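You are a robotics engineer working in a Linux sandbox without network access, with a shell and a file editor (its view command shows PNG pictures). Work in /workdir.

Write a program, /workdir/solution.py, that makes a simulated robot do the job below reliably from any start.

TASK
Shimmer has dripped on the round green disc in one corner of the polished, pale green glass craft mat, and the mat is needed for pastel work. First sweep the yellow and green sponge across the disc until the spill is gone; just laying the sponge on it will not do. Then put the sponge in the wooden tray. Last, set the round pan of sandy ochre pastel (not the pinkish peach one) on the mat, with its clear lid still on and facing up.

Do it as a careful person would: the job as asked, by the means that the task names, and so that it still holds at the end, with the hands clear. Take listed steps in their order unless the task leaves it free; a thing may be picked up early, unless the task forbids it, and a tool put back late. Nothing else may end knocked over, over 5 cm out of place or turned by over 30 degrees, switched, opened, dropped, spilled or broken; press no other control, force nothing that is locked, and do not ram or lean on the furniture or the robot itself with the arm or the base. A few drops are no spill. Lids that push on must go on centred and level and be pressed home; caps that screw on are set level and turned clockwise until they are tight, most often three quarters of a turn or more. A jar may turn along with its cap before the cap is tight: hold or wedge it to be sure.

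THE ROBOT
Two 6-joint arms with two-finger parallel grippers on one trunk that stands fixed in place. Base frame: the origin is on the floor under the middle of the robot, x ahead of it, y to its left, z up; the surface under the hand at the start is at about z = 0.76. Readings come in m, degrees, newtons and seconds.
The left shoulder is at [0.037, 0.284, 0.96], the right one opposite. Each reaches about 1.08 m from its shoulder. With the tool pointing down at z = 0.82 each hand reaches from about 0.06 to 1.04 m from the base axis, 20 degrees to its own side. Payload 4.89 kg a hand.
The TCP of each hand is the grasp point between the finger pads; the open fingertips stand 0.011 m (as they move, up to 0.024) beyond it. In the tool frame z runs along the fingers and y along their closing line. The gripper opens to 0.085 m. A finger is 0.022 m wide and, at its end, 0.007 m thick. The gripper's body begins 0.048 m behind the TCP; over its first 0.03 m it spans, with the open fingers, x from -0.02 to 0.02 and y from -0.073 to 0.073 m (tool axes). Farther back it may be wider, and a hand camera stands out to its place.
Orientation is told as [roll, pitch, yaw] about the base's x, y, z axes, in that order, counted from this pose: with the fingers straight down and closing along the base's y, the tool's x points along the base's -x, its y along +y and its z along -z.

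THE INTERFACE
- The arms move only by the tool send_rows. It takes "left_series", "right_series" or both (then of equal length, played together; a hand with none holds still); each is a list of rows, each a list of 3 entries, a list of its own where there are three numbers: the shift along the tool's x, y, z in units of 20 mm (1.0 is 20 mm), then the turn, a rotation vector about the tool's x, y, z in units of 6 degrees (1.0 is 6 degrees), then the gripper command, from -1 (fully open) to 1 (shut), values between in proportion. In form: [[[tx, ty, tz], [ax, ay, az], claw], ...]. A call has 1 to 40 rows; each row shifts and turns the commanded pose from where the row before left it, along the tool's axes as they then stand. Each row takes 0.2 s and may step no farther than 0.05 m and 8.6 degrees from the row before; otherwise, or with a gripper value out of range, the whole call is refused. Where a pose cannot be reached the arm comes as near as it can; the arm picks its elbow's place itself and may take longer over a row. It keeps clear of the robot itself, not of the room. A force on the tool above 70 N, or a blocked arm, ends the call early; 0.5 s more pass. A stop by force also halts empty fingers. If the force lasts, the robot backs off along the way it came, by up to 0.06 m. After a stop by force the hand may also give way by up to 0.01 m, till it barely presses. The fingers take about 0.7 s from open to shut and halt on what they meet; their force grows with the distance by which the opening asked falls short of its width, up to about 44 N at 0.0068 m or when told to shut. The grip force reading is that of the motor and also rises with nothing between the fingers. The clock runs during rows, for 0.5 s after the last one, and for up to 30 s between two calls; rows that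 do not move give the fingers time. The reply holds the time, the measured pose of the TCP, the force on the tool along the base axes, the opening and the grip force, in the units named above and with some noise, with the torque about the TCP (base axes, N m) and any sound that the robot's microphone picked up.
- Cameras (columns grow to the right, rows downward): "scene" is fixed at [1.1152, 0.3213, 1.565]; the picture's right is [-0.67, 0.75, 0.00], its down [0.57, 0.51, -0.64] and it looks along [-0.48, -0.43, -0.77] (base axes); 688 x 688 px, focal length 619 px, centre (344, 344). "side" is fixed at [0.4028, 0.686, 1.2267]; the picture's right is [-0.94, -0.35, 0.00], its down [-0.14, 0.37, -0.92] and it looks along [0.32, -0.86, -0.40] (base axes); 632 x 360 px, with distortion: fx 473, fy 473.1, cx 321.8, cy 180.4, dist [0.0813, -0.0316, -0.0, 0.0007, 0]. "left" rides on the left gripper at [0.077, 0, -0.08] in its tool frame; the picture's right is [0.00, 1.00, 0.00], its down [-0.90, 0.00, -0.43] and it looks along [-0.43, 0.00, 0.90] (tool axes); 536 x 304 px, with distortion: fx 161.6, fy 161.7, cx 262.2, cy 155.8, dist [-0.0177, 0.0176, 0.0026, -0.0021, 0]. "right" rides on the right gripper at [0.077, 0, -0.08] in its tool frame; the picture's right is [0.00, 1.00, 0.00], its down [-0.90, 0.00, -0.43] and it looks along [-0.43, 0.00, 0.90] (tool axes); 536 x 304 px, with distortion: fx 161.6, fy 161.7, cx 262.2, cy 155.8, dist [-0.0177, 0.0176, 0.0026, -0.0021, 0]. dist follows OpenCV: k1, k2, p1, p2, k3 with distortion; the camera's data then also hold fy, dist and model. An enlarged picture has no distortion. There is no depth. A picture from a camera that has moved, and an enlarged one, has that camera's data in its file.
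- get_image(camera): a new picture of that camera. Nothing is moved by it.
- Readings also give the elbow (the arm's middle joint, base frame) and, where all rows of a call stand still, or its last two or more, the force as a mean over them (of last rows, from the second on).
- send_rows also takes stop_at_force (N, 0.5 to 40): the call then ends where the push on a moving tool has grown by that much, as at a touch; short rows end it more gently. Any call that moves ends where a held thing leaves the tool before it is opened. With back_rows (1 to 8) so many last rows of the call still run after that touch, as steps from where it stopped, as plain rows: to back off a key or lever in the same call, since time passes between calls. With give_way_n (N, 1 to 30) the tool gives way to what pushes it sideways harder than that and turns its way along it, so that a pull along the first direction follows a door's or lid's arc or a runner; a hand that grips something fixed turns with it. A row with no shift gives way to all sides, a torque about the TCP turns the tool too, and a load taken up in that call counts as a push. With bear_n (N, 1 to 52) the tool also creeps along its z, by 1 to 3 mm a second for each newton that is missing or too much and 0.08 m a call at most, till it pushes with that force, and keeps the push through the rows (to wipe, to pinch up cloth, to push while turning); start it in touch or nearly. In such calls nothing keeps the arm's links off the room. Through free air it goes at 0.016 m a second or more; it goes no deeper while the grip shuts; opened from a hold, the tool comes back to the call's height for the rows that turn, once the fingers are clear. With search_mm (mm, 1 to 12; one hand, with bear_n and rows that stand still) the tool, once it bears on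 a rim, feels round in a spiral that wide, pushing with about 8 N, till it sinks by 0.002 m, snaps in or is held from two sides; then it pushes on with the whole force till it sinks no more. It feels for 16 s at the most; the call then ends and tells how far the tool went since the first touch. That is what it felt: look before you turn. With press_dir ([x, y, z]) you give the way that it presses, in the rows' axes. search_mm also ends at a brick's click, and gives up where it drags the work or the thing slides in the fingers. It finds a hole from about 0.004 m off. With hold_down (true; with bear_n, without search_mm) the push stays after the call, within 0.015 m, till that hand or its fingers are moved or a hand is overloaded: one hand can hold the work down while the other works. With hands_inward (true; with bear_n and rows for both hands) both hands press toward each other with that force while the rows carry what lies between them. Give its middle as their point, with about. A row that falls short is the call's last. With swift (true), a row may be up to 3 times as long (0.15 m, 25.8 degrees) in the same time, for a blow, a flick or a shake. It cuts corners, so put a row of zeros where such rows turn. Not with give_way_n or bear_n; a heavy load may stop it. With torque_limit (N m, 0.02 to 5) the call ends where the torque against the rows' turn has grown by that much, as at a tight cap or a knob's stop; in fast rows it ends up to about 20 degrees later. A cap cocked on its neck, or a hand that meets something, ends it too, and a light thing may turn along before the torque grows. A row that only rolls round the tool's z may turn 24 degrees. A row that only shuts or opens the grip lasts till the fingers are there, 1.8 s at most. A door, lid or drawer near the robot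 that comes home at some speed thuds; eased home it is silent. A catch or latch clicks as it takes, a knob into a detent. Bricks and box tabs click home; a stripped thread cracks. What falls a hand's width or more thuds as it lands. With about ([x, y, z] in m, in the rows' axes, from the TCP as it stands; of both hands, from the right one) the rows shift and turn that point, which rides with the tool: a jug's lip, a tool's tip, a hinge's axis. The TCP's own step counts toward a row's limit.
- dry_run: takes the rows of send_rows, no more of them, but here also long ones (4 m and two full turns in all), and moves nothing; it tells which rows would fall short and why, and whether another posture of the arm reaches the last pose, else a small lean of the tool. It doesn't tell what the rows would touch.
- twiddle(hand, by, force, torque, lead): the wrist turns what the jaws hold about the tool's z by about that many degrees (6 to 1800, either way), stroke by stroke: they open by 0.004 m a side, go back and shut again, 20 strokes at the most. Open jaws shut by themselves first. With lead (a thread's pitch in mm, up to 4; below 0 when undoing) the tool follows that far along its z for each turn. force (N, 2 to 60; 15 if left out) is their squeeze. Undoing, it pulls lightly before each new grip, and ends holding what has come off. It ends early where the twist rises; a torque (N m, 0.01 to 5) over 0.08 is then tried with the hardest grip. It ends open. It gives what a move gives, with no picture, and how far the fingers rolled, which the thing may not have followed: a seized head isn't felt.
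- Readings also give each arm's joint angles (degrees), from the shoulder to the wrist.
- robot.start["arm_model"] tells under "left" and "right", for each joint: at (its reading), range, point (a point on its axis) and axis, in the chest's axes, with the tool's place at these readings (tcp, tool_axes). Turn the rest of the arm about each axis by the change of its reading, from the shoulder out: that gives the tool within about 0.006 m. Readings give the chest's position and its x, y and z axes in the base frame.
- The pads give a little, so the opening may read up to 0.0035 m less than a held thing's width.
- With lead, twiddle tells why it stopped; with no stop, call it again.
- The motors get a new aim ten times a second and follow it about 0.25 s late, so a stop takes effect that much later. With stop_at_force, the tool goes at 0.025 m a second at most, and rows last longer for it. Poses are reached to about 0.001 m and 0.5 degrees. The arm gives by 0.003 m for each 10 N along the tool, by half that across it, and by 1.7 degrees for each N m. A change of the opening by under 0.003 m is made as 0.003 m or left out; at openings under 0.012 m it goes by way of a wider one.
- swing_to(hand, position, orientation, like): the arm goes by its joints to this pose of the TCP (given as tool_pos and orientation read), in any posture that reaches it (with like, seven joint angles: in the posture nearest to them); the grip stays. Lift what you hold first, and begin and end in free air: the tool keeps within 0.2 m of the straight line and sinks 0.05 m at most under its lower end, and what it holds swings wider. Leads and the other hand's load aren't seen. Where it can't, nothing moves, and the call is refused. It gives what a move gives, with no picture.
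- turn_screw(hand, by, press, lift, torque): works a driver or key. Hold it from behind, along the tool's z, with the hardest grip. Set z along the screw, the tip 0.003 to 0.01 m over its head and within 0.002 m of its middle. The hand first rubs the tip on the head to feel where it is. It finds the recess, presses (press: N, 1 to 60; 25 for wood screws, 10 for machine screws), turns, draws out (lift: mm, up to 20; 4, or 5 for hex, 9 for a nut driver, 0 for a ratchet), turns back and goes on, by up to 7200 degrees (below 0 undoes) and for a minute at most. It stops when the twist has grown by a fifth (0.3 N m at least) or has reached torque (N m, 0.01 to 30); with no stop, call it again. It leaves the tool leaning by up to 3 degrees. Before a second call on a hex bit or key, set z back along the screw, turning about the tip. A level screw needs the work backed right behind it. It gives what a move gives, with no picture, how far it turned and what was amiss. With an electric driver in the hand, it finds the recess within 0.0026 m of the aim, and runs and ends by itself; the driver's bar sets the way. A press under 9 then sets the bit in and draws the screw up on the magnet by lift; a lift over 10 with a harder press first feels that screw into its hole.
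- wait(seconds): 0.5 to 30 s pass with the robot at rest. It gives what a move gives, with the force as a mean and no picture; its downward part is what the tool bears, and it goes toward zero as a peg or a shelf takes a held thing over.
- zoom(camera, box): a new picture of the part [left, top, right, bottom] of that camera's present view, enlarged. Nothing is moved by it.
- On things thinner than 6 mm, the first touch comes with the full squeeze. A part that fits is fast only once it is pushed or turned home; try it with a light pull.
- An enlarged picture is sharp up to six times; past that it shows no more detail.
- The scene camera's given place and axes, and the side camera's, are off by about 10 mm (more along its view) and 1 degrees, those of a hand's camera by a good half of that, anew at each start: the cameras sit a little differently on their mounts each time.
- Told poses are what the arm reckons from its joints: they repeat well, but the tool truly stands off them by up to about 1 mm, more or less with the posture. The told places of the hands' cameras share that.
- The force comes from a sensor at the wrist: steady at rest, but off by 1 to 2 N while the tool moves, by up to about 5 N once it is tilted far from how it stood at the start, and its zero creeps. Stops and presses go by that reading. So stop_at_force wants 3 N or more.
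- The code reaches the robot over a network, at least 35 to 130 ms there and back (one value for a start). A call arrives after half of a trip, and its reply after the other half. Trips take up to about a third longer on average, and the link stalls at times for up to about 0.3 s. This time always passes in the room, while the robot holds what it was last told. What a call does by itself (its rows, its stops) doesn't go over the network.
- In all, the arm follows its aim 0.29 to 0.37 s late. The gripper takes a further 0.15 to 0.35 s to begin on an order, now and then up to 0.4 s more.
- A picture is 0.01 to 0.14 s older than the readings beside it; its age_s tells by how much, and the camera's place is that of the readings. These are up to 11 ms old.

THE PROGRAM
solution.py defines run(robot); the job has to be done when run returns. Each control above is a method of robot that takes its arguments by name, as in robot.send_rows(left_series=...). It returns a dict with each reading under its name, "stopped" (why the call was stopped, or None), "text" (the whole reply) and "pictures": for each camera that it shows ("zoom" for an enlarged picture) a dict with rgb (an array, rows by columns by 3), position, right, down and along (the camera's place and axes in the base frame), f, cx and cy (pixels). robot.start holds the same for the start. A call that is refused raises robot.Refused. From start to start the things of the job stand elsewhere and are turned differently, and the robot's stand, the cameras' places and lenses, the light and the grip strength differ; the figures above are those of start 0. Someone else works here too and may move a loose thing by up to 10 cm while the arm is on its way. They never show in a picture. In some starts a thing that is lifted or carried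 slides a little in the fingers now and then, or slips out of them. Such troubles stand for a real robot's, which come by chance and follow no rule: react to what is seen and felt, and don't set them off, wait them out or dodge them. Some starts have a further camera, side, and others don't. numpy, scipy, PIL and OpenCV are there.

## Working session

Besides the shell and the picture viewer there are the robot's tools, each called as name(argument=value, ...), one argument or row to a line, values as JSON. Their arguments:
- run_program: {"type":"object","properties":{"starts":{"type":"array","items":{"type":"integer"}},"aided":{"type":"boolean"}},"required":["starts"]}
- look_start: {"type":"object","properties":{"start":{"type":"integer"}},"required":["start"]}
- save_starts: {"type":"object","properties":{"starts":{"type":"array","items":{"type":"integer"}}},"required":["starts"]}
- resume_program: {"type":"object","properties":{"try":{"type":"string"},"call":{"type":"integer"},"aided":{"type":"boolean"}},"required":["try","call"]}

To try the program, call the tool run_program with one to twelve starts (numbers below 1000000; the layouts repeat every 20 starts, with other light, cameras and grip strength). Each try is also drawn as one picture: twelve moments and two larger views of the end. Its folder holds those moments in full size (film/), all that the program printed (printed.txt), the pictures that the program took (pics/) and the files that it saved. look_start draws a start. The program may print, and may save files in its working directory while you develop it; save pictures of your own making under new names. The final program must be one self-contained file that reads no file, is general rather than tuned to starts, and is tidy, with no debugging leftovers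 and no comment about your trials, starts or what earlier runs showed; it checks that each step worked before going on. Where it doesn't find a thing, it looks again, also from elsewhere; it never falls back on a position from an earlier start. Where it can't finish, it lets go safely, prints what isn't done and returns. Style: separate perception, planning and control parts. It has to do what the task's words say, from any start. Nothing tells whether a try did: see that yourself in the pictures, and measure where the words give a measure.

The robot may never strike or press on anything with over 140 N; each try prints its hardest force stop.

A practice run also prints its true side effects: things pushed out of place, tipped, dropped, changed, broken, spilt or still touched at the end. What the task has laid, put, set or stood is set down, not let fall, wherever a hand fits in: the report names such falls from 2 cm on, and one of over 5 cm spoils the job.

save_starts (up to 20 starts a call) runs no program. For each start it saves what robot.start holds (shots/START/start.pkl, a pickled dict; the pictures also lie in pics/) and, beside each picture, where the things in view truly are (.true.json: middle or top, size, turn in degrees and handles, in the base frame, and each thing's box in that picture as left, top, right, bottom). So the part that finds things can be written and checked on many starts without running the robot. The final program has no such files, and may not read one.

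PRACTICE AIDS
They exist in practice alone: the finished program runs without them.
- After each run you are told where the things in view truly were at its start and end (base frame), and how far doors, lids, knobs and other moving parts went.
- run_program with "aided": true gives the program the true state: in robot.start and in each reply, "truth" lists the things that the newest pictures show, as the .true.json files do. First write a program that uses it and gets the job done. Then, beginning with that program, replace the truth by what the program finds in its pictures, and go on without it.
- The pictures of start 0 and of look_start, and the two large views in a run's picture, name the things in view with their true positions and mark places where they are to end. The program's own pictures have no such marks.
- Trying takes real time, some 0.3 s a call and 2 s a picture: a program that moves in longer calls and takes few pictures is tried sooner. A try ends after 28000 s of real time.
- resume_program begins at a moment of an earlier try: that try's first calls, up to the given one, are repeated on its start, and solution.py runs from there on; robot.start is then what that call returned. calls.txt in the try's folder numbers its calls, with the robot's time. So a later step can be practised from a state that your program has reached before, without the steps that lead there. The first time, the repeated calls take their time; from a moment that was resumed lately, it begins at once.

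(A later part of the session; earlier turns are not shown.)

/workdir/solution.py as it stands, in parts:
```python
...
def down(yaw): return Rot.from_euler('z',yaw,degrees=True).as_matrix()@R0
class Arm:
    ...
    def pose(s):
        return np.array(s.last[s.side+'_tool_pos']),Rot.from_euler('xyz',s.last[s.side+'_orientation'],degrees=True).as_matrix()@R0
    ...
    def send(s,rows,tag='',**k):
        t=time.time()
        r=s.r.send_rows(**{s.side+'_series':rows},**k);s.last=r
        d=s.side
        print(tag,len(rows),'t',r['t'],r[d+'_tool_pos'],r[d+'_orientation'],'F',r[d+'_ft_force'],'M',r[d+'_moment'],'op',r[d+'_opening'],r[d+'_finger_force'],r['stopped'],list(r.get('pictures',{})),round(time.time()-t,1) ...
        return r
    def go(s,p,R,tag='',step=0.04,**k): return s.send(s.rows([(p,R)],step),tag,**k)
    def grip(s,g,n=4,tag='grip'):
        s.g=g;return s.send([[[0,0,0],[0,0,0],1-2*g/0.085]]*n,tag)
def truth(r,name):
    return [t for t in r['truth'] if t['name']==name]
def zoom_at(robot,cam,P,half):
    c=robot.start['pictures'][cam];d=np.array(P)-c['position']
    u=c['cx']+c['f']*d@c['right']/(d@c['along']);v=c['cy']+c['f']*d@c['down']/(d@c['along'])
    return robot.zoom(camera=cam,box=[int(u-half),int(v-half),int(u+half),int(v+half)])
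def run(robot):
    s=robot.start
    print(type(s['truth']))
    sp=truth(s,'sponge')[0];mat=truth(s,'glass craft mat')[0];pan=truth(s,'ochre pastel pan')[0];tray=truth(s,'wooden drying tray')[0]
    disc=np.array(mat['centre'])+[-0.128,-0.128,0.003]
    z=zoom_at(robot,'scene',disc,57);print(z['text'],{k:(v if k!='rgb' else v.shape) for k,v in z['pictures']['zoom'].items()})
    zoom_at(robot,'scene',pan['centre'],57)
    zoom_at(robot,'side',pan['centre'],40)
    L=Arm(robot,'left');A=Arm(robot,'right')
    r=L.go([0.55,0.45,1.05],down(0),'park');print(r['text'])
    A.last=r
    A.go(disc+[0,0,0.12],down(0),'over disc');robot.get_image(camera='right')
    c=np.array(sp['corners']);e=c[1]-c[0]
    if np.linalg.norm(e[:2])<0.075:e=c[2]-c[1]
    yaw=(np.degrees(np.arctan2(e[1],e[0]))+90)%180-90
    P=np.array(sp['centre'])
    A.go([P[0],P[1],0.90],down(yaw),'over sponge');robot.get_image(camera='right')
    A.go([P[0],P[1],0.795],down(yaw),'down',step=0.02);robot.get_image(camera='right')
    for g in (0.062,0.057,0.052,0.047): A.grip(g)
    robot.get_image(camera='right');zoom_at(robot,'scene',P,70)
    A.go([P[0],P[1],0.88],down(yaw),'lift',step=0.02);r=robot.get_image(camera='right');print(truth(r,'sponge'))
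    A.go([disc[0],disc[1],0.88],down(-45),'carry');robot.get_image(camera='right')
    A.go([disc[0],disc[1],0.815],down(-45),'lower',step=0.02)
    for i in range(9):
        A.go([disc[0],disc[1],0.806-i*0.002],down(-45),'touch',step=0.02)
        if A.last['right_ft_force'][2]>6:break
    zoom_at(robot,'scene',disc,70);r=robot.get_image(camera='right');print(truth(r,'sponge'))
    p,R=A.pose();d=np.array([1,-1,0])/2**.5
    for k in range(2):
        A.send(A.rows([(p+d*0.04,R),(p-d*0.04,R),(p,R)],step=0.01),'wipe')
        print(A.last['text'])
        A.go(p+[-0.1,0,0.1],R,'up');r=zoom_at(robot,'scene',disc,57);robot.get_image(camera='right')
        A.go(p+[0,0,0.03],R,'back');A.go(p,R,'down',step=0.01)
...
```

run_program(
  starts=[0],
  aided=true,
)

```text
start 0: the program crashed; ended at 60 s after 48 calls; force stops 0; side effects: none; picture: runs/002_start0/film.png
truly, at the start (base frame, m): sponge middle [0.603, 0.069, 0.776]; wooden drying tray top [0.536, -0.431, 0.765], turned -127.0 degrees; ochre pastel pan middle [0.901, 0.227, 0.767], turned -4.0 degrees; glass craft mat middle [0.84, -0.033, 0.762], turned -90.0 degrees; wooden drying tray middle [0.536, -0.431, 0.771], turned -127.0 degrees; red rubber stamp strip middle [0.827, -0.294, 0.762], turned -99.0 degrees; cloud stencil pack middle [0.822, -0.274, 0.764], turned -81.0 degrees; empty cellophane sleeve middle [0.792, 0.299, 0.76], its own corners [[0.719, 0.324, 0.76], [0.739, 0.242, 0.761], [0.865, 0.273, 0.762], [0.845, 0.356, 0.762]], 100% lying open; fine red paintbrush middle [0.56, 0.37, 0.762], turned -90.0 degrees; navy card middle [0.74, -0.47, 0.76], turned -4.0 degrees; ochre pastel lid middle [0.901, 0.227, 0.772], turned -4.0 degrees; landscape card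 middle [0.848, -0.088, 0.767], turned -136.0 degrees; blue card offcut middle [0.715, 0.47, 0.76], turned 14.0 degrees
truly, at the end (base frame, m): sponge middle [0.537, -0.431, 0.781]; wooden drying tray top [0.536, -0.431, 0.765], turned -127.0 degrees; ochre pastel pan middle [0.901, 0.227, 0.767], turned -4.0 degrees; glass craft mat middle [0.84, -0.033, 0.762], turned -90.0 degrees; wooden drying tray middle [0.536, -0.431, 0.771], turned -127.0 degrees; navy card middle [0.74, -0.47, 0.76], turned -4.0 degrees; fine red paintbrush middle [0.56, 0.37, 0.762], turned -90.0 degrees; blue card offcut middle [0.715, 0.47, 0.76], turned 14.0 degrees; red rubber stamp strip middle [0.827, -0.294, 0.762], turned -99.0 degrees; yellow card offcut middle [0.74, 0.61, 0.76], turned 0.0 degrees; cloud stencil pack middle [0.822, -0.274, 0.764], turned -81.0 degrees; blue wiping cloth middle [0.7, -0.75, 0.761], its own corners [[0.625, -0.688, 0.761], [0.639, -0.823, 0.761], [0.773, -0.81, 0.761], [0.758, -0.676, 0.761]], 100% lying open; empty cellophane sleeve middle [0.792, 0.299, 0.76], its own corners [[0.719, 0.324, 0.76], [0.739, 0.242, 0.761], [0.865, 0.273, 0.762], [0.845, 0.356, 0.762]], 100% lying open
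truly, parts that move: heat tool switch slides from 0 (shut) to 12 (open) mm: 0 at the start, 0 to 0 on the way, 0 at the end
st position: [-0.0003, 0.0, 0.96]
chest axes: [[1.0, 0.0, 0.0002], [0.0, 1.0, -0.0001], [-0.0002, 0.0001, 1.0]]
up 4 t 42.8 [0.6132, -0.1628, 0.8967] [0.2, -0.4, -44.7] F [0.3, -0.1, -0.1] M [0.0, 0.02, -0.01] op 0.0475 3.8 None [] 6.0
back 3 t 45.1 [0.7115, -0.1609, 0.8283] [-0.2, -0.1, -44.8] F [0.1, 0.2, 0.1] M [-0.02, -0.01, 0.0] op 0.0475 3.8 None [] 7.0
down 3 t 46.5 [0.7129, -0.1609, 0.8017] [0.2, -0.6, -44.3] F [0.3, 0.1, 5.1] M [-0.07, 0.04, 0.0] op 0.0481 6.1 None [] 4.3
up 3 t 48.6 [0.7112, -0.16, 0.8956] [-0.2, -0.1, -44.9] F [0.0, 0.1, -0.5] M [-0.01, -0.01, 0.0] op 0.0475 3.8 None [] 7.7
over tray 13 t 52.0 [0.5369, -0.431, 0.9008] [-0.1, -0.2, 53.0] F [0.5, 0.0, 0.0] M [-0.01, 0.07, -0.02] op 0.0475 4.5 None [] 11.4
lower 5 t 53.8 [0.5361, -0.4314, 0.8196] [0.0, 0.1, 53.0] F [-0.1, 0.3, 0.7] M [-0.05, -0.02, -0.01] op 0.0475 4.0 None [] 6.9
touch 8 t 55.7 [0.5363, -0.4315, 0.8042] [-0.1, 0.1, 52.9] F [0.0, 0.4, 1.9] M [-0.06, 0.0, -0.01] op 0.0475 5.1 stopped in row 6 (right hand): the force on the tool changed by as much as was asked; the commanded pose now lies on the row's line, as far along as the tool got [] 6.6
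grip 4 t 57.8 [0.5362, -0.4314, 0.8038] [-0.1, 0.1, 52.9] F [0.3, 0.2, 0.2] M [-0.02, 0.04, 0.0] op 0.0853 0.0 None [] 5.7
up 8 t 60.1 [0.5358, -0.4313, 0.9503] [-0.1, 0.0, 52.9] F [0.0, 0.1, -0.4] M [-0.01, 0.01, 0.0] op 0.0853 0.0 None [] 3.9
[{'name': 'sponge', 'centre': [0.537, -0.431, 0.781], 'corners': [[0.588, -0.413, 0.768], [0.54, -0.377, 0.768], [0.486, -0.449, 0.768], [0.534, -0.485, 0.768]], 'top_z': 0.797}]
Traceback (most recent call last):
  File "solution.py", line 76, in run
    L.go([P[0],P[1],0.9],down(0),'over pan');robot.get_image(camera='left')
    ~~~~^^^^^^^^^^^^^^^^^^^^^^^^^^^^^^^^^^^^
  File "solution.py", line 27, in go
    def go(s,p,R,tag='',step=0.04,**k): return s.send(s.rows([(p,R)],step),tag,**k)
                                                      ~~~~~~^^^^^^^^^^^^^^
  File "solution.py", line 11, in rows
    p,R=s.pose();out=[]
        ~~~~~~^^
  File "solution.py", line 9, in pose
    return np.array(s.last[s.side+'_tool_pos']),Rot.from_euler('xyz',s.last[s.side+'_orientation'],degrees=True).as_matrix()@R0
                    ~~~~~~^^^^^^^^^^^^^^^^^^^^
KeyError: 'left_tool_pos'
```

```bash
cd /workdir/runs/002_start0; ls . pics film; cut -c1-260 printed.txt | head -70; head -20 calls.txt | cut -c1-200
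```

```text
.:
calls.txt
film
film.png
pics
printed.txt
solution.py

film:
00_0s.png
01_7s.png
02_13s.png
03_19s.png
04_25s.png
05_32s.png
06_32s.png
07_41s.png
08_46s.png
09_52s.png
10_58s.png
11_60s.png

pics:
000_left.json
000_left.png
000_right.json
000_right.png
000_scene.json
000_scene.png
000_side.json
000_side.png
001_zoom.json
001_zoom.png
002_zoom.json
002_zoom.png
003_zoom.json
003_zoom.png
006_right.json
006_right.png
009_right.json
009_right.png
011_right.json
011_right.png
017_right.json
017_right.png
018_zoom.json
018_zoom.png
021_right.json
021_right.png
023_right.json
023_right.png
031_zoom.json
031_zoom.png
032_right.json
032_right.png
036_zoom.json
036_zoom.png
037_right.json
037_right.png
043_zoom.json
043_zoom.png
044_right.json
044_right.png
051_right.json
051_right.png
057_right.json
057_right.png
<class 'list'>
6.03 times; it has an f, cx and cy of its own {'position': array([1.1152, 0.3213, 1.565 ]), 'right': array([-0.6659,  0.7461,  0.    ]), 'down': array([ 0.5728,  0.5112, -0.6408]), 'along': array([-0.4781, -0.4267, -0.7677]), 'f': 3733.7, 'cx': 682.0, 'cy': 21
park 8 t 2.6 [0.55, 0.4504, 1.0499] [-0.3, -0.1, 0.0] F [-0.2, -0.6, 0.1] M [0.1, -0.04, 0.0] op 0.0853 0.0 None [] 3.3
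t: 2.6
left_tool_pos: [0.55, 0.4504, 1.0499]
left_orientation: [-0.3, -0.1, 0.0]
left_ft_force: [-0.2, -0.6, 0.1]
left_moment: [0.1, -0.04, 0.0]
left_opening: 0.0853
left_finger_force: 0.0
left_joint angles: [-19.5, -1.2, 0.0, 104.9, 103.7, 89.7, -19.6]
left_elbow: [0.054, 0.4111, 1.3851]
right_tool_pos: [0.5701, -0.2437, 1.0044]
right_orientation: [0.0, 0.0, -0.1]
right_ft_force: [0.0, 0.3, 0.0]
right_moment: [-0.04, -0.01, 0.01]
right_opening: 0.0853
right_finger_force: 0.0
right_joint angles: [4.7, 7.4, 0.0, 102.7, 110.1, 90.0, 4.8]
right_elbow: [0.1141, -0.4089, 1.3811]
left joints allow a turn about the tool's z of: [150.0, -190.0]
chest position: [-0.0001, -0.0001, 0.96]
chest axes: [[1.0, 0.0001, 0.0], [-0.0001, 1.0, 0.0], [0.0, 0.0, 1.0]]
over disc 6 t 4.5 [0.7115, -0.16, 0.8849] [-0.1, 0.2, -0.1] F [0.2, 0.1, 0.1] M [-0.03, 0.01, -0.02] op 0.0853 0.0 None [] 2.8
over sponge 9 t 7.0 [0.6025, 0.0682, 0.9007] [-0.1, 0.1, -65.5] F [0.1, -0.3, -0.3] M [0.04, 0.01, -0.01] op 0.0853 0.0 None [] 4.0
down 6 t 9.0 [0.6038, 0.0691, 0.7952] [0.4, -0.1, -65.9] F [-0.1, 0.1, 0.7] M [-0.02, -0.02, 0.0] op 0.0853 0.0 None [] 3.8
grip 4 t 11.0 [0.6038, 0.069, 0.7956] [0.4, -0.1, -65.9] F [-0.3, -0.1, 1.4] M [-0.01, 0.0, 0.0] op 0.0624 1.5 None [] 7.4
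grip 4 t 12.9 [0.6038, 0.0687, 0.7958] [0.4, -0.1, -65.9] F [-0.1, 0.1, 2.9] M [-0.04, 0.0, 0.01] op 0.0564 3.1 None [] 8.6
grip 4 t 14.8 [0.6039, 0.0689, 0.7963] [0.5, -0.1, -65.9] F [-0.2, -0.3, 3.7] M [0.0, 0.0, 0.0] op 0.0516 4.8 None [] 9.8
grip 4 t 17.4 [0.6039, 0.0692, 0.797] [0.3, -0.3, -66.0] F [-0.3, 0.0, 3.8] M [-0.07, -0.02, -0.01] op 0.0481 6.1 None [] 11.3
lift 5 t 19.3 [0.603, 0.0685, 0.8781] [0.2, 0.2, -65.4] F [0.0, 0.0, -0.4] M [-0.01, 0.0, -0.02] op 0.0475 4.4 None [] 8.1
[{'name': 'sponge', 'centre': [0.603, 0.069, 0.853], 'corners': [[0.649, 0.042, 0.841], [0.613, 0.122, 0.841], [0.556, 0.096, 0.841], [0.593, 0.016, 0.84]], 'top_z': 0.87}]
carry 7 t 21.5 [0.7117, -0.162, 0.88] [0.0, 0.3, -45.2] F [-0.1, 0.2, -0.1] M [-0.03, -0.01, 0.01] op 0.0475 4.0 None [] 9.1
lower 4 t 23.1 [0.712, -0.1605, 0.8147] [-0.2, -0.2, -44.8] F [0.0, 0.1, 0.5] M [-0.03, -0.01, 0.01] op 0.0475 3.8 None [] 6.7
touch 1 t 24.0 [0.7124, -0.1606, 0.8062] [-0.1, -0.3, -44.8] F [0.2, 0.0, 1.6] M [-0.01, 0.02, 0.01] op 0.0475 4.6 None [] 3.8
touch 1 t 24.9 [0.7119, -0.1612, 0.8044] [-0.1, 0.2, -45.3] F [0.7, 0.3, 2.5] M [-0.01, 0.05, 0.01] op 0.0475 4.7 None [] 3.9
touch 1 t 25.8 [0.7119, -0.1611, 0.8026] [-0.1, 0.2, -45.3] F [0.2, -0.1, 3.8] M [0.04, -0.02, 0.0] op 0.0481 5.5 None [] 4.8
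touch 1 t 26.7 [0.7118, -0.161, 0.8007] [0.5, 0.2, -44.7] F [-0.1, 0.0, 5.6] M [0.0, -0.02, 0.0] op 0.0481 5.9 None [] 3.6
touch 1 t 27.6 [0.712, -0.1609, 0.7988] [0.0, -0.3, -44.7] F [0.1, 0.3, 7.7] M [-0.03, 0.03, 0.0] op 0.0481 7.0 None [] 3.9
[{'name': 'sponge', 'centre': [0.712, -0.161, 0.781], 'corners': [[0.765, -0.17, 0.768], [0.701, -0.108, 0.768], [0.659, -0.151, 0.768], [0.722, -0.213, 0.768]], 'top_z': 0.797}]
wipe 19 t 32.3 [0.7102, -0.1593, 0.7983] [-0.1, -0.1, -44.7] F [-3.2, 3.0, 6.6] M [0.01, 0.04, 0.0] op 0.0481 6.3 None [] 20.0
t: 32.3
left_tool_pos: [0.5498, 0.4503, 1.05]
left_orientation: [-0.1, 0.0, 0.0]
left_ft_force: [-0.4, -0.6, 0.4]
left_moment: [0.09, -0.06, 0.0]
left_opening: 0.0853
left_finger_force: 0.1
left_joint angles: [-19.4, -1.1, 0.0, 104.8, 103.6, 89.9, -19.4]
left_elbow: [0.054, 0.4111, 1.3851]
right_tool_pos: [0.7102, -0.1593, 0.7983]
right_orientation: [-0.1, -0.1, -44.7]
right_ft_force: [-3.2, 3.0, 6.6]
right_moment: [0.01, 0.04, 0.0]
right_opening: 0.0481
right_finger_force: 6.3
right_joint angles: [10.8, 40.9, 0.0, 86.9, 127.8, 90.1, 55.5]
right_elbow: [0.332, -0.3611, 1.2809]
right joints allow a turn about the tool's z of: [120.0, -230.0]
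chest position: [-0.0003, 0.0, 0.96]
chest axes: [[1.0, 0.0, 0.0002], [0.0, 1.0, -0.0001], [-0.0002, 0.0001, 1.0]]
up 4 t 34.0 [0.6127, -0.1622, 0.8958] [0.0, -0.4, -44.7] F [0.5, 0.0, -0.3] M [0.01, 0.08, -0.02] op 0.0475 4.5 None [] 8.7
back 3 t 35.5 [0.7125, -0.1615, 0.829] [-0.2, -0.2, -44.7] F [0.2, 0.2, 0.0] M [-0.04, 0.01, -0.02] op 0.0475 3.6 None [] 5.7
down 4 t 37.0 [0.7129, -0.1604, 0.8015] [0.0, -0.3, -44.7] F [-0.1, 0.1, 5.0] M [-0.04, 0.01, 0.01] op 0.0481 5.7 None [] 4.5
wipe 18 t 41.3 [0.7101, -0.1601, 0.7986] [0.1, -0.5, -45.2] F [-2.9, 3.2, 6.3] M [0.0, 0.03, 0.0] op 0.0481 6.8 None [] 15.6
t: 41.3
left_tool_pos: [0.5498, 0.4503, 1.05]
left_orientation: [-0.1, 0.0, 0.0]
left_ft_force: [-0.5, -0.7, 0.3]
left_moment: [0.1, -0.08, 0.0]
1 0.1 s zoom
2 0.1 s zoom
3 0.3 s zoom
4 2.6 s send_rows
5 4.5 s send_rows
6 4.5 s get_image
7 7.0 s send_rows
8 7.1 s get_image
9 9.0 s send_rows
10 9.1 s get_image
11 11.0 s send_rows
12 12.9 s send_rows
13 14.8 s send_rows
14 17.4 s send_rows
15 17.5 s get_image
16 17.6 s zoom
17 19.3 s send_rows
18 19.4 s get_image
19 21.5 s send_rows
20 21.6 s get_image
```

View /workdir/runs/002_start0/film.png

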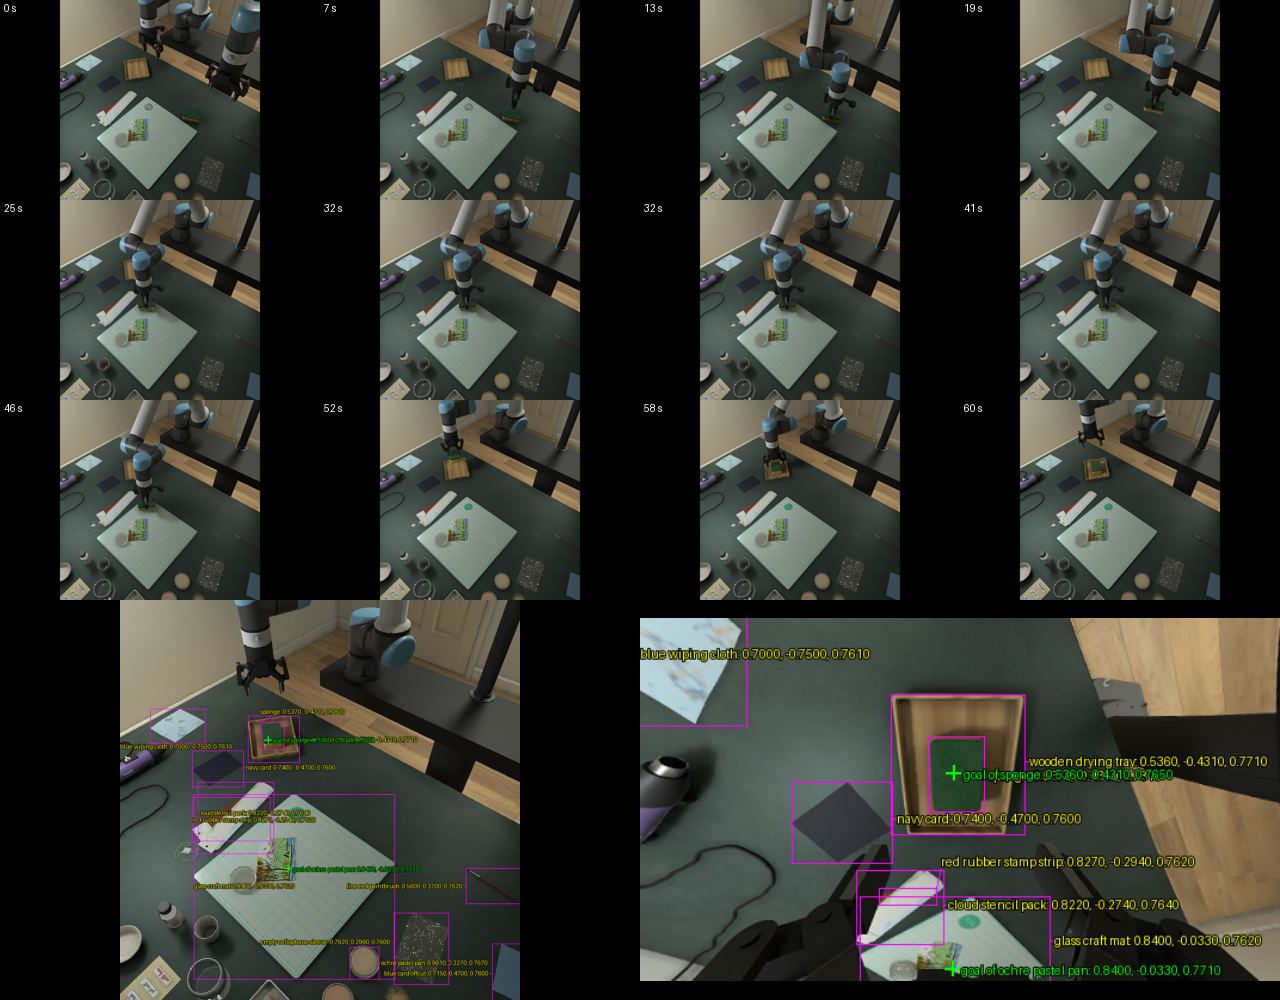

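```bash
cd /workdir; cat > tile.py <<'E'
import sys,cv2,numpy as np,os
# tile.py out cols width files...
out,cols,w=sys.argv[1],int(sys.argv[2]),int(sys.argv[3])
ims=[]
for f in sys.argv[4:]:
    im=cv2.imread(f);h=int(im.shape[0]*w/im.shape[1]);im=cv2.resize(im,(w,h),interpolation=cv2.INTER_AREA if w<im.shape[1] else cv2.INTER_CUBIC)
    cv2.putText(im,'/'.join(f.replace('/pics','').split('/')[-2:])[:-4],(4,14),0,0.45,(0,0,255),1);ims.append(im)
rows=[]
for i in range(0,len(ims),cols):
    r=ims[i:i+cols];H=max(a.shape[0] for a in r)
    r=[np.pad(a,((0,H-a.shape[0]),(0,0),(0,0))) for a in r]+[np.zeros((H,w,3),np.uint8)]*(cols-len(r))
    rows.append(np.hstack(r))
cv2.imwrite(out,np.vstack(rows))
E
P=runs/002_start0/pics; python3 tile.py v/a.png 3 440 $P/00[123]_zoom.png $P/018_zoom.png $P/031_zoom.png $P/043_zoom.png $P/{006,009,011,017,023,037,044,051,057}_right.png
```

```text
(no output)
```

View /workdir/v/a.png

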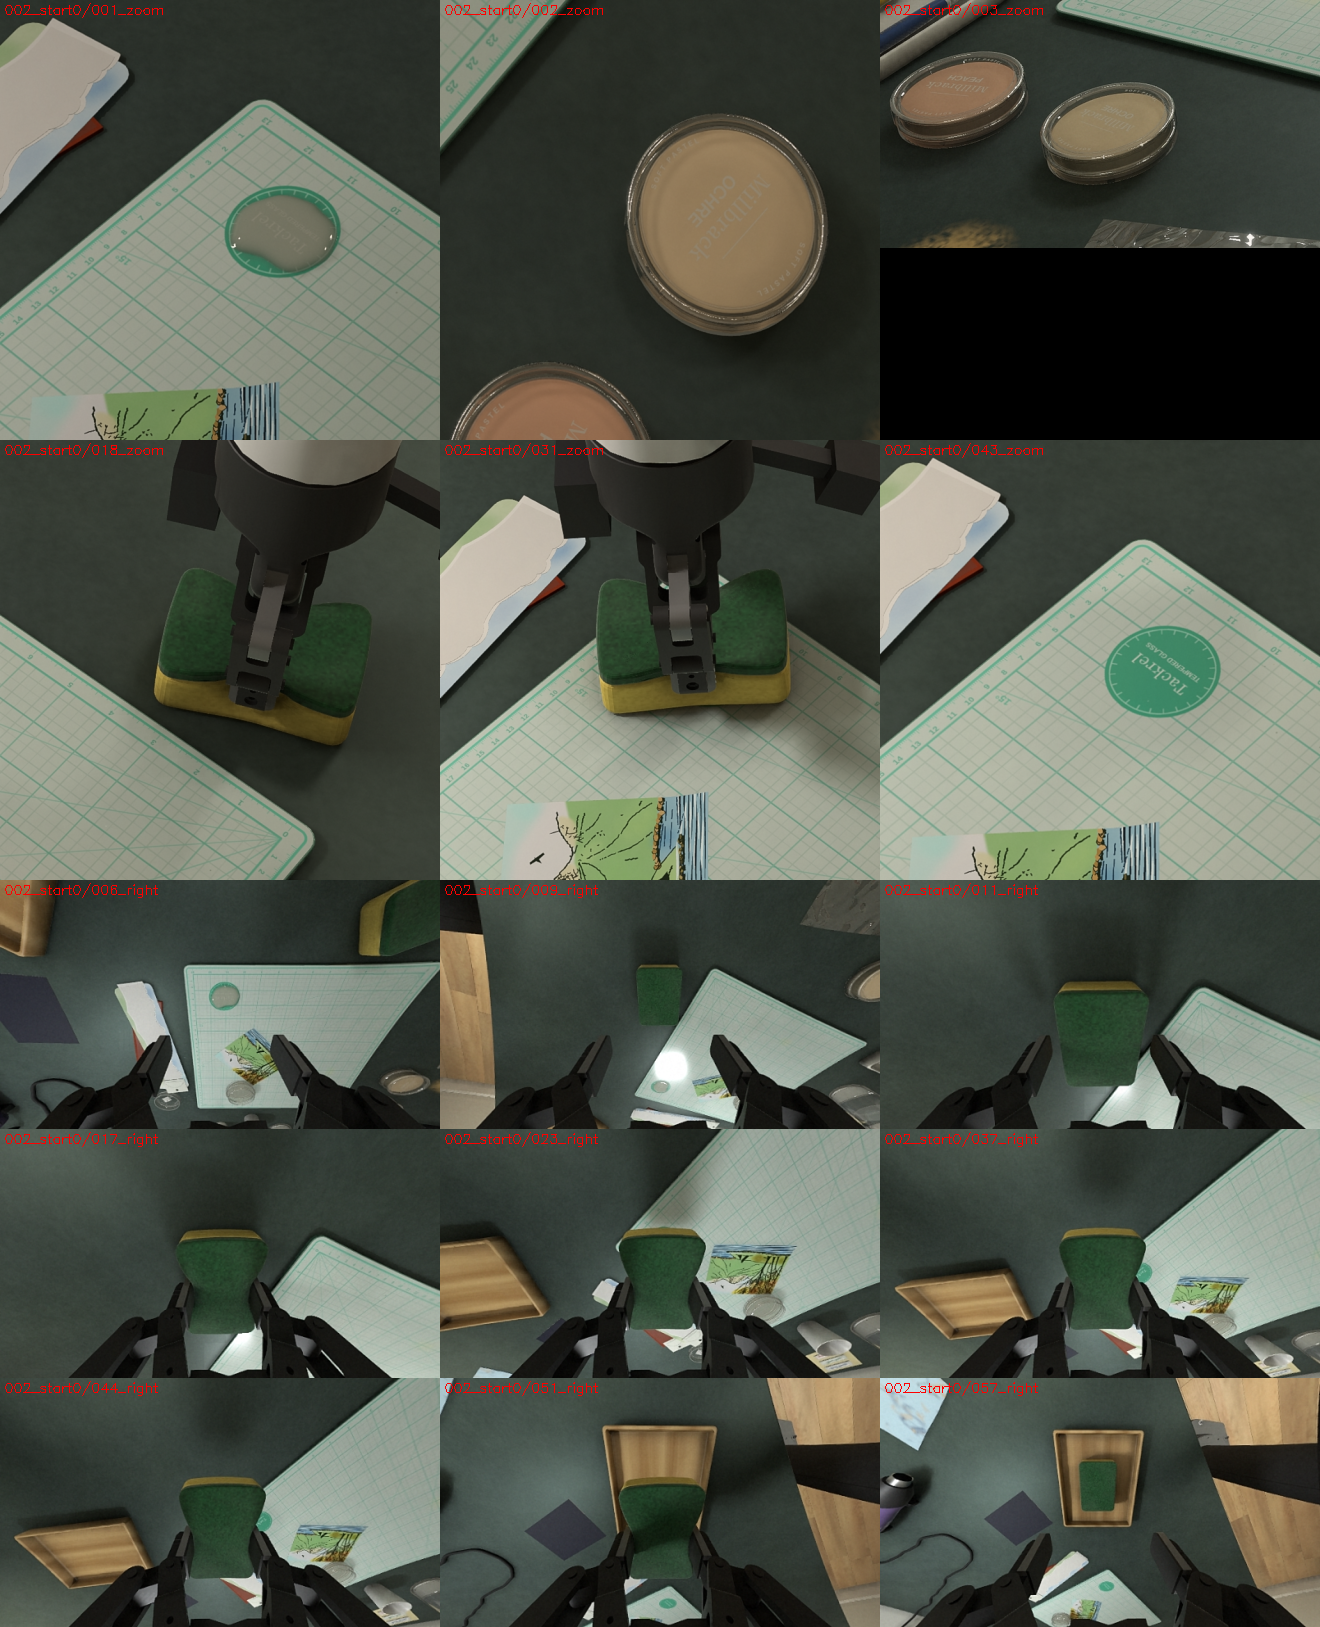

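```bash
cd /workdir; cp solution.py exp1.py; python3 - <<'E'
s=open('exp1.py').read()
s=s[:s.index('def run(')]+'''
def run(robot):
    s=robot.start
    mat=truth(s,'glass craft mat')[0];pan=truth(s,'ochre pastel pan')[0]
    L=Arm(robot,'left');P=np.array(pan['centre'])
    L.go([P[0],P[1],0.9],down(0),'over pan');robot.get_image(camera='left')
    z=robot.zoom(camera='left',box=[162,60,362,220]);print(z['text'],{k:(v if k!='rgb' else v.shape) for k,v in z['pictures']['zoom'].items()})
    L.go([P[0],P[1],0.81],down(0),'over pan',step=0.02);robot.get_image(camera='left')
    L.grip(0.075)
    L.go([P[0],P[1],0.765],down(0),'touch',step=0.004,stop_at_force=4);robot.get_image(camera='left')
    zoom_at(robot,'side',pan['centre'],45)
    p,R=L.pose();L.go(p+[0,0,0.005],R,'up')
    for g in (0.066,0.062,0.058,0.054):L.grip(g)
    zoom_at(robot,'side',pan['centre'],45)
    L.go(p+[0,0,0.05],R,'up',step=0.01);r=robot.get_image(camera='left');print(truth(r,'ochre pastel pan'),truth(r,'ochre pastel lid'))
    zoom_at(robot,'side',P+[0,0,0.04],45)
    G=np.array(mat['centre'])+[-0.02,0.09,0]
    L.go([G[0],G[1],p[2]+0.05],R,'carry',step=0.02)
    L.go([G[0],G[1],p[2]],R,'touch',step=0.004,stop_at_force=4)
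    L.grip(0.085);L.go([G[0],G[1],0.95],R,'up',step=0.02);r=robot.get_image(camera='left');print(truth(r,'ochre pastel pan'),truth(r,'ochre pastel lid'))
    L.go([0.7,0.25,0.95],R)
    for q in ([0.95,0.2,0.785],[1.0,0.15,0.785],[0.97,0.08,0.785],[0.95,0.1,0.90]):
        print(q,robot.dry_run(left_series=L.rows([(q,down(0))]))['text'])
    d=robot.dry_run(left_series=L.rows([([1.0,0.1,0.8],down(0))]));print({k:v for k,v in d.items() if k!='truth'})
'''
open('solution.py','w').write(s)
E
```

```text
(no output)
```

run_program(
  starts=[0],
  aided=true,
)

```text
start 0: the program ran to its end; ended at 33 s after 29 calls; force stops 0; side effects: none; picture: runs/003_start0/film.png
truly, at the start (base frame, m): sponge middle [0.603, 0.069, 0.776]; wooden drying tray top [0.536, -0.431, 0.765], turned -127.0 degrees; ochre pastel pan middle [0.901, 0.227, 0.767], turned -4.0 degrees; glass craft mat middle [0.84, -0.033, 0.762], turned -90.0 degrees; wooden drying tray middle [0.536, -0.431, 0.771], turned -127.0 degrees; red rubber stamp strip middle [0.827, -0.294, 0.762], turned -99.0 degrees; cloud stencil pack middle [0.822, -0.274, 0.764], turned -81.0 degrees; empty cellophane sleeve middle [0.792, 0.299, 0.76], its own corners [[0.719, 0.324, 0.76], [0.739, 0.242, 0.761], [0.865, 0.273, 0.762], [0.845, 0.356, 0.762]], 100% lying open; fine red paintbrush middle [0.56, 0.37, 0.762], turned -90.0 degrees; navy card middle [0.74, -0.47, 0.76], turned -4.0 degrees; ochre pastel lid middle [0.901, 0.227, 0.772], turned -4.0 degrees; landscape card middle [0.848, -0.088, 0.767], turned -136.0 degrees; blue card offcut middle [0.715, 0.47, 0.76], turned 14.0 degrees
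truly, at the end (base frame, m): sponge middle [0.603, 0.069, 0.776]; wooden drying tray top [0.536, -0.431, 0.765], turned -127.0 degrees; ochre pastel pan middle [0.82, 0.058, 0.772], turned -4.0 degrees; glass craft mat middle [0.84, -0.033, 0.762], turned -90.0 degrees; empty cellophane sleeve middle [0.792, 0.299, 0.76], its own corners [[0.719, 0.324, 0.76], [0.739, 0.242, 0.761], [0.865, 0.273, 0.762], [0.845, 0.356, 0.762]], 100% lying open; fine red paintbrush middle [0.56, 0.37, 0.762], turned -90.0 degrees; ochre pastel lid middle [0.82, 0.058, 0.777], turned -4.0 degrees; blue card offcut middle [0.715, 0.47, 0.76], turned 14.0 degrees; wooden drying tray middle [0.536, -0.431, 0.771], turned -127.0 degrees; peach pastel lid middle [0.992, 0.233, 0.772], turned 13.0 degrees; peach pastel pan middle [0.992, 0.233, 0.767], turned 13.0 degrees; red rubber stamp strip middle [0.827, -0.294, 0.762], turned -99.0 degrees; blank card middle [0.94, 0.425, 0.76], turned -2.0 degrees; cloud stencil pack middle [0.822, -0.274, 0.764], turned -81.0 degrees; navy card middle [0.74, -0.47, 0.76], turned -4.0 degrees; landscape card middle [0.848, -0.088, 0.767], turned -136.0 degrees
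M [0.03, 0.0, -0.02] op 0.0621 42.6 None [] 3.7
[{'name': 'ochre pastel pan', 'centre': [0.9, 0.228, 0.81], 'size': [0.061, 0.061, 0.013], 'yaw': -4.0, 'tilt': 0, 'foot_top_z': [0.804, 0.817]}] [{'name': 'ochre pastel lid', 'centre': [0.9, 0.228, 0.816], 'size': [0.063, 0.061, 0.01], 'yaw': -4.0, 'tilt': 0, 'foot_top_z': [0.811, 0.821]}]
carry 10 t 22.6 [0.8209, 0.0566, 0.8232] [0.0, 0.2, 0.0] F [0.0, -0.2, -0.1] M [0.03, 0.02, -0.02] op 0.0621 42.5 None [] 5.7
touch 13 t 25.7 [0.8198, 0.0571, 0.7846] [0.0, 0.2, 0.0] F [0.0, -1.0, 1.1] M [0.13, 0.01, 0.01] op 0.0621 42.6 stopped in row 12 (left hand): the force on the tool changed by as much as was asked; the commanded pose now lies on the row's line, as far along as the tool got [] 7.2
grip 4 t 27.8 [0.8198, 0.0571, 0.7846] [0.0, 0.2, 0.0] F [-0.3, -0.6, 0.4] M [0.09, -0.03, 0.0] op 0.0853 0.0 None [] 3.8
up 9 t 30.4 [0.8203, 0.0579, 0.9503] [-0.1, 0.1, 0.0] F [-0.7, -0.8, 0.2] M [0.11, -0.09, -0.01] op 0.0853 0.1 None [] 3.1
[{'name': 'ochre pastel pan', 'centre': [0.82, 0.058, 0.772], 'size': [0.061, 0.061, 0.013], 'yaw': -4.0, 'tilt': 0, 'foot_top_z': [0.765, 0.778]}] [{'name': 'ochre pastel lid', 'centre': [0.82, 0.058, 0.777], 'size': [0.063, 0.061, 0.01], 'yaw': -4.0, 'tilt': 0, 'foot_top_z': [0.772, 0.782]}]
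 6 t 32.3 [0.6998, 0.2499, 0.9489] [-0.2, 0.0, 0.0] F [0.0, -0.4, 0.0] M [0.07, 0.01, -0.01] op 0.0853 0.0 None [] 3.6
[0.95, 0.2, 0.785] every row is in reach
[1.0, 0.15, 0.785] left hand would fall short: row 8, 9 (row 8: joint 3 at its end (1 is at the shoulder); short by 0.024 m and 0.0 degrees; no clear posture reaches the last pose from here)
[0.97, 0.08, 0.785] left hand would fall short: row 8, 9 (row 8: joint 3 at its end (1 is at the shoulder); short by 0.017 m and 0.0 degrees; no clear posture reaches the last pose from here)
[0.95, 0.1, 0.9] left hand would fall short: row 7, 8 (row 7: joint 3 at its end (1 is at the shoulder); short by 0.006 m and 0.0 degrees; no clear posture reaches the last pose from here; it does with the tool turned by [0.0, -30.0, 0.0] degrees about the base axes)
{'stopped': None, 'text': 'left hand would fall short: row 8, 9, 10 (row 8: joint 3 at its end (1 is at the shoulder); short by 0.008 m and 0.0 degrees; no clear posture reaches the last pose from here)', 'left hand would fall short': 'row 8, 9, 10 (row 8: joint 3 at its end (1 is at the shoulder); short by 0.008 m and 0.0 degrees; no clear posture reaches the last pose from here)', 'pictures': {}}
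```

```bash
cd /workdir; cut -c1-420 runs/003_start0/printed.txt | head -13; P=runs/003_start0/pics; python3 tile.py v/a.png 3 440 $P/00[1-9]_*.png $P/0[12]*.png runs/002_start0/pics/036_zoom.png
```

```text
over pan 8 t 2.3 [0.9007, 0.2264, 0.9009] [-0.1, 0.2, -0.1] F [-0.3, -0.4, 0.6] M [0.03, -0.05, 0.0] op 0.0853 0.1 None [] 3.3
1.90 times; it has an f, cx and cy of its own {'position': array([0.8251, 0.2274, 0.9791]), 'right': array([ 2.0e-04,  1.0e+00, -1.5e-03]), 'down': array([9.039e-01, 5.000e-04, 4.278e-01]), 'along': array([ 0.4278, -0.0015, -0.9039]), 'f': 307.0, 'cx': 267.3, 'cy': 184.1, 'age_s': 0.026, 'rgb': (306, 536, 3)}
over pan 5 t 4.2 [0.9018, 0.2275, 0.8093] [0.3, -0.2, 0.0] F [-0.8, -0.5, 0.0] M [0.06, -0.11, 0.0] op 0.0853 0.2 None [] 2.5
grip 4 t 6.2 [0.9017, 0.2276, 0.8094] [0.3, -0.2, 0.0] F [-0.6, -0.3, 0.1] M [0.05, -0.08, 0.0] op 0.0753 0.0 None [] 2.5
touch 12 t 9.1 [0.901, 0.2271, 0.7737] [-0.1, 0.2, 0.0] F [-0.7, -0.1, 0.5] M [0.02, -0.13, 0.01] op 0.0753 0.2 stopped in row 12 (left hand): the force on the tool changed by as much as was asked; the commanded pose now lies on the row's line, as far along as the tool got [] 4.5
up 1 t 10.2 [0.9009, 0.2268, 0.779] [-0.1, 0.2, 0.0] F [0.0, -0.2, 0.1] M [0.03, -0.01, -0.01] op 0.0753 0.1 None [] 1.5
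grip 4 t 12.1 [0.9009, 0.2267, 0.7791] [-0.1, 0.2, 0.0] F [-0.1, -0.3, 0.0] M [0.04, -0.02, 0.0] op 0.0664 0.0 None [] 3.0
grip 4 t 14.2 [0.9008, 0.2267, 0.7791] [-0.1, 0.2, 0.0] F [0.0, -0.4, -0.1] M [0.06, -0.01, -0.02] op 0.0624 0.1 None [] 4.2
grip 4 t 16.1 [0.9009, 0.2267, 0.7793] [-0.1, 0.2, 0.0] F [-0.3, -0.4, 2.4] M [0.07, -0.03, -0.01] op 0.0621 19.6 None [] 3.1
grip 4 t 17.8 [0.9009, 0.2266, 0.7794] [-0.1, 0.1, 0.0] F [-0.3, -0.5, 2.6] M [0.09, -0.01, -0.01] op 0.0621 42.4 None [] 3.7
up 5 t 19.6 [0.9002, 0.2274, 0.8229] [-0.1, 0.2, 0.0] F [0.0, -0.2, -0.9] M [0.03, 0.0, -0.02] op 0.0621 42.6 None [] 3.7
[{'name': 'ochre pastel pan', 'centre': [0.9, 0.228, 0.81], 'size': [0.061, 0.061, 0.013], 'yaw': -4.0, 'tilt': 0, 'foot_top_z': [0.804, 0.817]}] [{'name': 'ochre pastel lid', 'centre': [0.9, 0.228, 0.816], 'size': [0.063, 0.061, 0.01], 'yaw': -4.0, 'tilt': 0, 'foot_top_z': [0.811, 0.821]}]
carry 10 t 22.6 [0.8209, 0.0566, 0.8232] [0.0, 0.2, 0.0] F [0.0, -0.2, -0.1] M [0.03, 0.02, -0.02] op 0.0621 42.5 None [] 5.7
```

View /workdir/v/a.png

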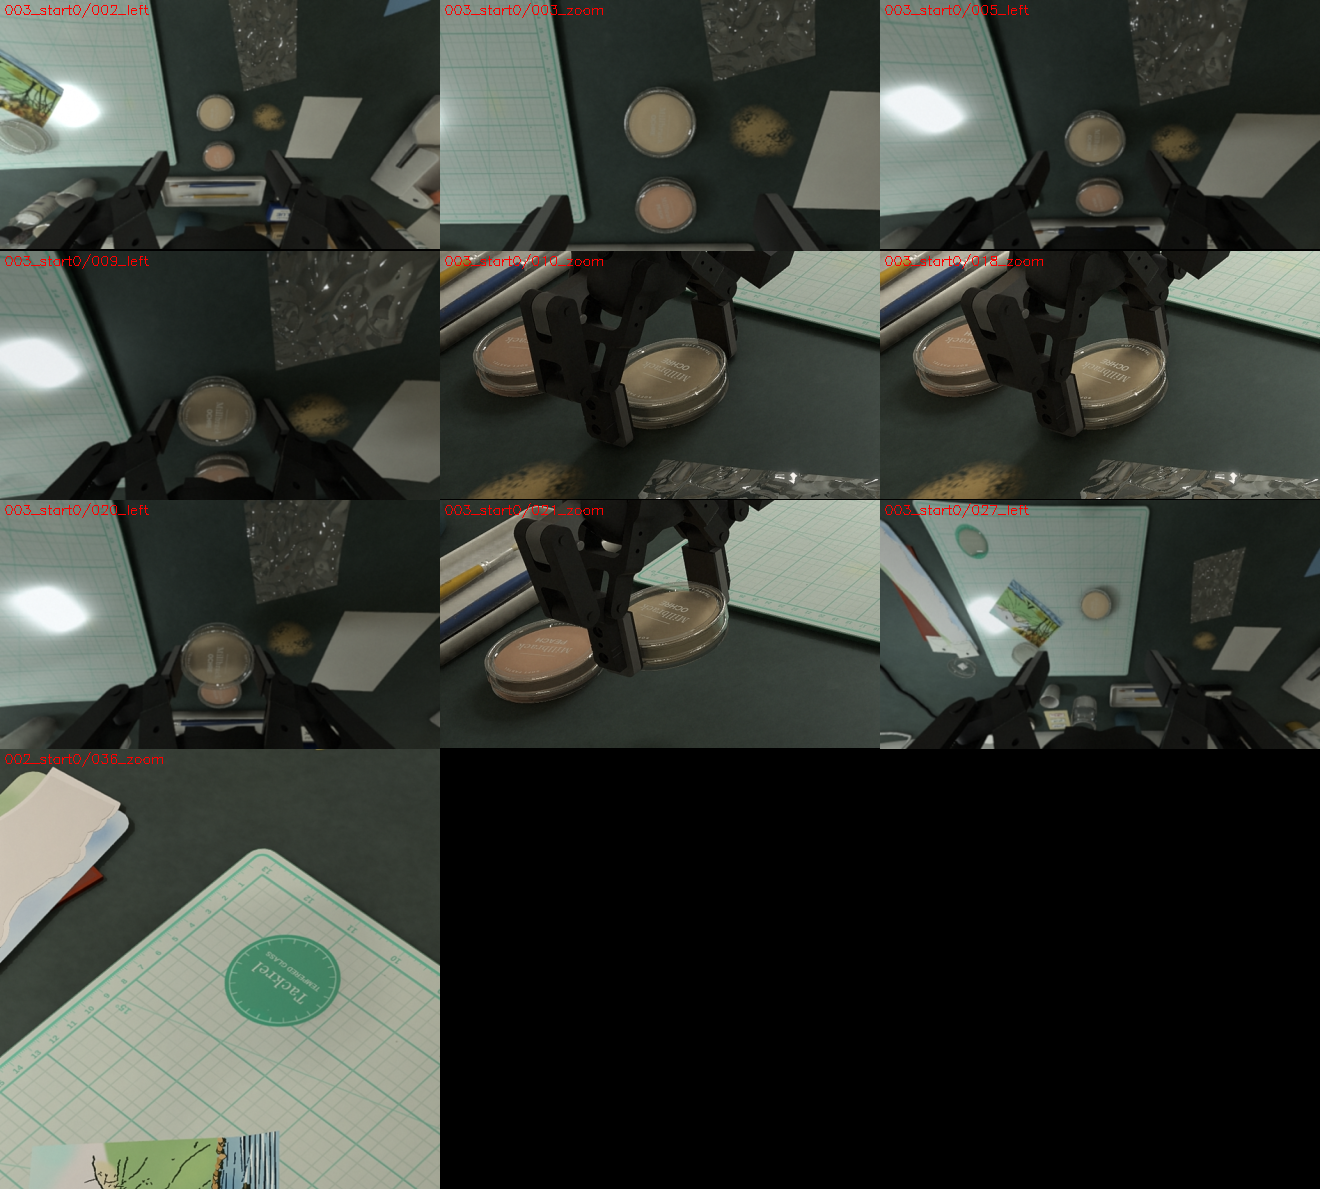

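```bash
cd /workdir; cp solution.py exp2.py; python3 - <<'E'
s=open('exp1.py').read()
s=s[:s.index('def run(')]+'''
def cam_of(arm):
    p,R=arm.pose()
    return dict(position=p+R@[0.077,0,-0.08],right=R@[0,1,0],down=R@[-0.903,0,-0.43],along=R@[-0.43,0,0.903],f=161.6,cx=262.2,cy=155.8)
def run(robot):
    s=robot.start;D={};T={}
    def upd(r):
        for t in r.get('truth',[]):
            k=t['name']
            if k in T and 'top' in t and 'top' not in T[k]: 
                T[k]=dict(T[k],centre=t['top'],yaw=t['yaw']);continue
            T[k]=dict(t,centre=t.get('centre',t.get('top')))
    upd(s)
    def shot(tag,arm,P=None,mag=2):
        if P is None: r=robot.get_image(camera=arm.side);pic=r['pictures'][arm.side]
        else:
            c=cam_of(arm);d=np.array(P)-c['position']
            u=c['cx']+c['f']*d@c['right']/(d@c['along']);v=c['cy']+c['f']*d@c['down']/(d@c['along'])
            w,h=268/mag,152/mag;u=np.clip(u,w,536-w);v=np.clip(v,h,304-h)
            r=robot.zoom(camera=arm.side,box=[int(u-w),int(v-h),int(u+w),int(v+h)]);pic=r['pictures']['zoom']
        upd(r);D[tag]=dict(pic=pic,pose=arm.pose(),opening=arm.last[arm.side+'_opening'],truth={k:dict(v) for k,v in T.items()})
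    L=Arm(robot,'left');A=Arm(robot,'right')
    a=A.rows([([0.48,-0.10,1.10],down(0))]);l=L.rows([([0.50,0.55,1.05],down(0))]);n=max(len(a),len(l));z=[[0,0,0],[0,0,0],-1]
    A.last=L.last=robot.send_rows(right_series=a+[z]*(n-len(a)),left_series=l+[z]*(n-len(l)))
    shot('survey',A);shot('park',L)
    r=robot.get_image(camera='scene');upd(r);D['scene']=dict(pic=r['pictures']['scene'],truth={k:dict(v) for k,v in T.items()})
    M=np.array(T['glass craft mat']['centre']);disc=M+[-0.128,-0.128,0.003]
    A.go([M[0]-0.02,M[1]-0.08,1.06],down(0));shot('mat',A,M,1.6)
    for y in (0,-90,90):
        R=down(y);A.go(np.r_[disc[:2],0.87]-R@[0.05,0,0],R);shot('disc%d'%y,A,disc,3)
    t=T['wooden drying tray'];y=(t['yaw']+90)%180-90;R=down(y);P=np.array(t['centre'])
    A.go(np.r_[P[:2],0.93]-R@[0.04,0,0],R);shot('tray',A)
    for tag,z,b in (('sponge_hi',0.92,0.03),('sponge_lo',0.83,0)):
        sp=T['sponge'];c=np.array(sp['corners']);e=c[1]-c[0]
        if np.linalg.norm(e[:2])<0.075:e=c[2]-c[1]
        R=down((np.degrees(np.arctan2(e[1],e[0]))+90)%180-90);P=np.array(sp['centre'])
        A.go(np.r_[P[:2],z]-R@[b,0,0],R);shot(tag,A)
    A.go([P[0],P[1],0.95],R);A.go([0.45,-0.45,1.0],down(0))
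    L.last=A.last
    L.go([M[0]-0.02,M[1]+0.2,1.05],down(0));shot('mat_left',L);shot('mat_left_zoom',L,M+[0.03,0.12,0],1.5)
    P=np.array(T['ochre pastel pan']['centre'])
    L.go([P[0],P[1],0.90],down(0));shot('pan_hi',L,P+[0.03,0,0],1.8)
    P=np.array(T['ochre pastel pan']['centre'])
    L.go([P[0],P[1],0.81],down(0));shot('pan_lo',L,P,1.5)
    pickle.dump(D,open('data.pkl','wb'))
'''
s=s.replace("        print(tag,len(rows)","        if r['stopped']:print(tag,len(rows)")
open('solution.py','w').write(s)
E
cp solution.py collect.py
```

```text
(no output)
```

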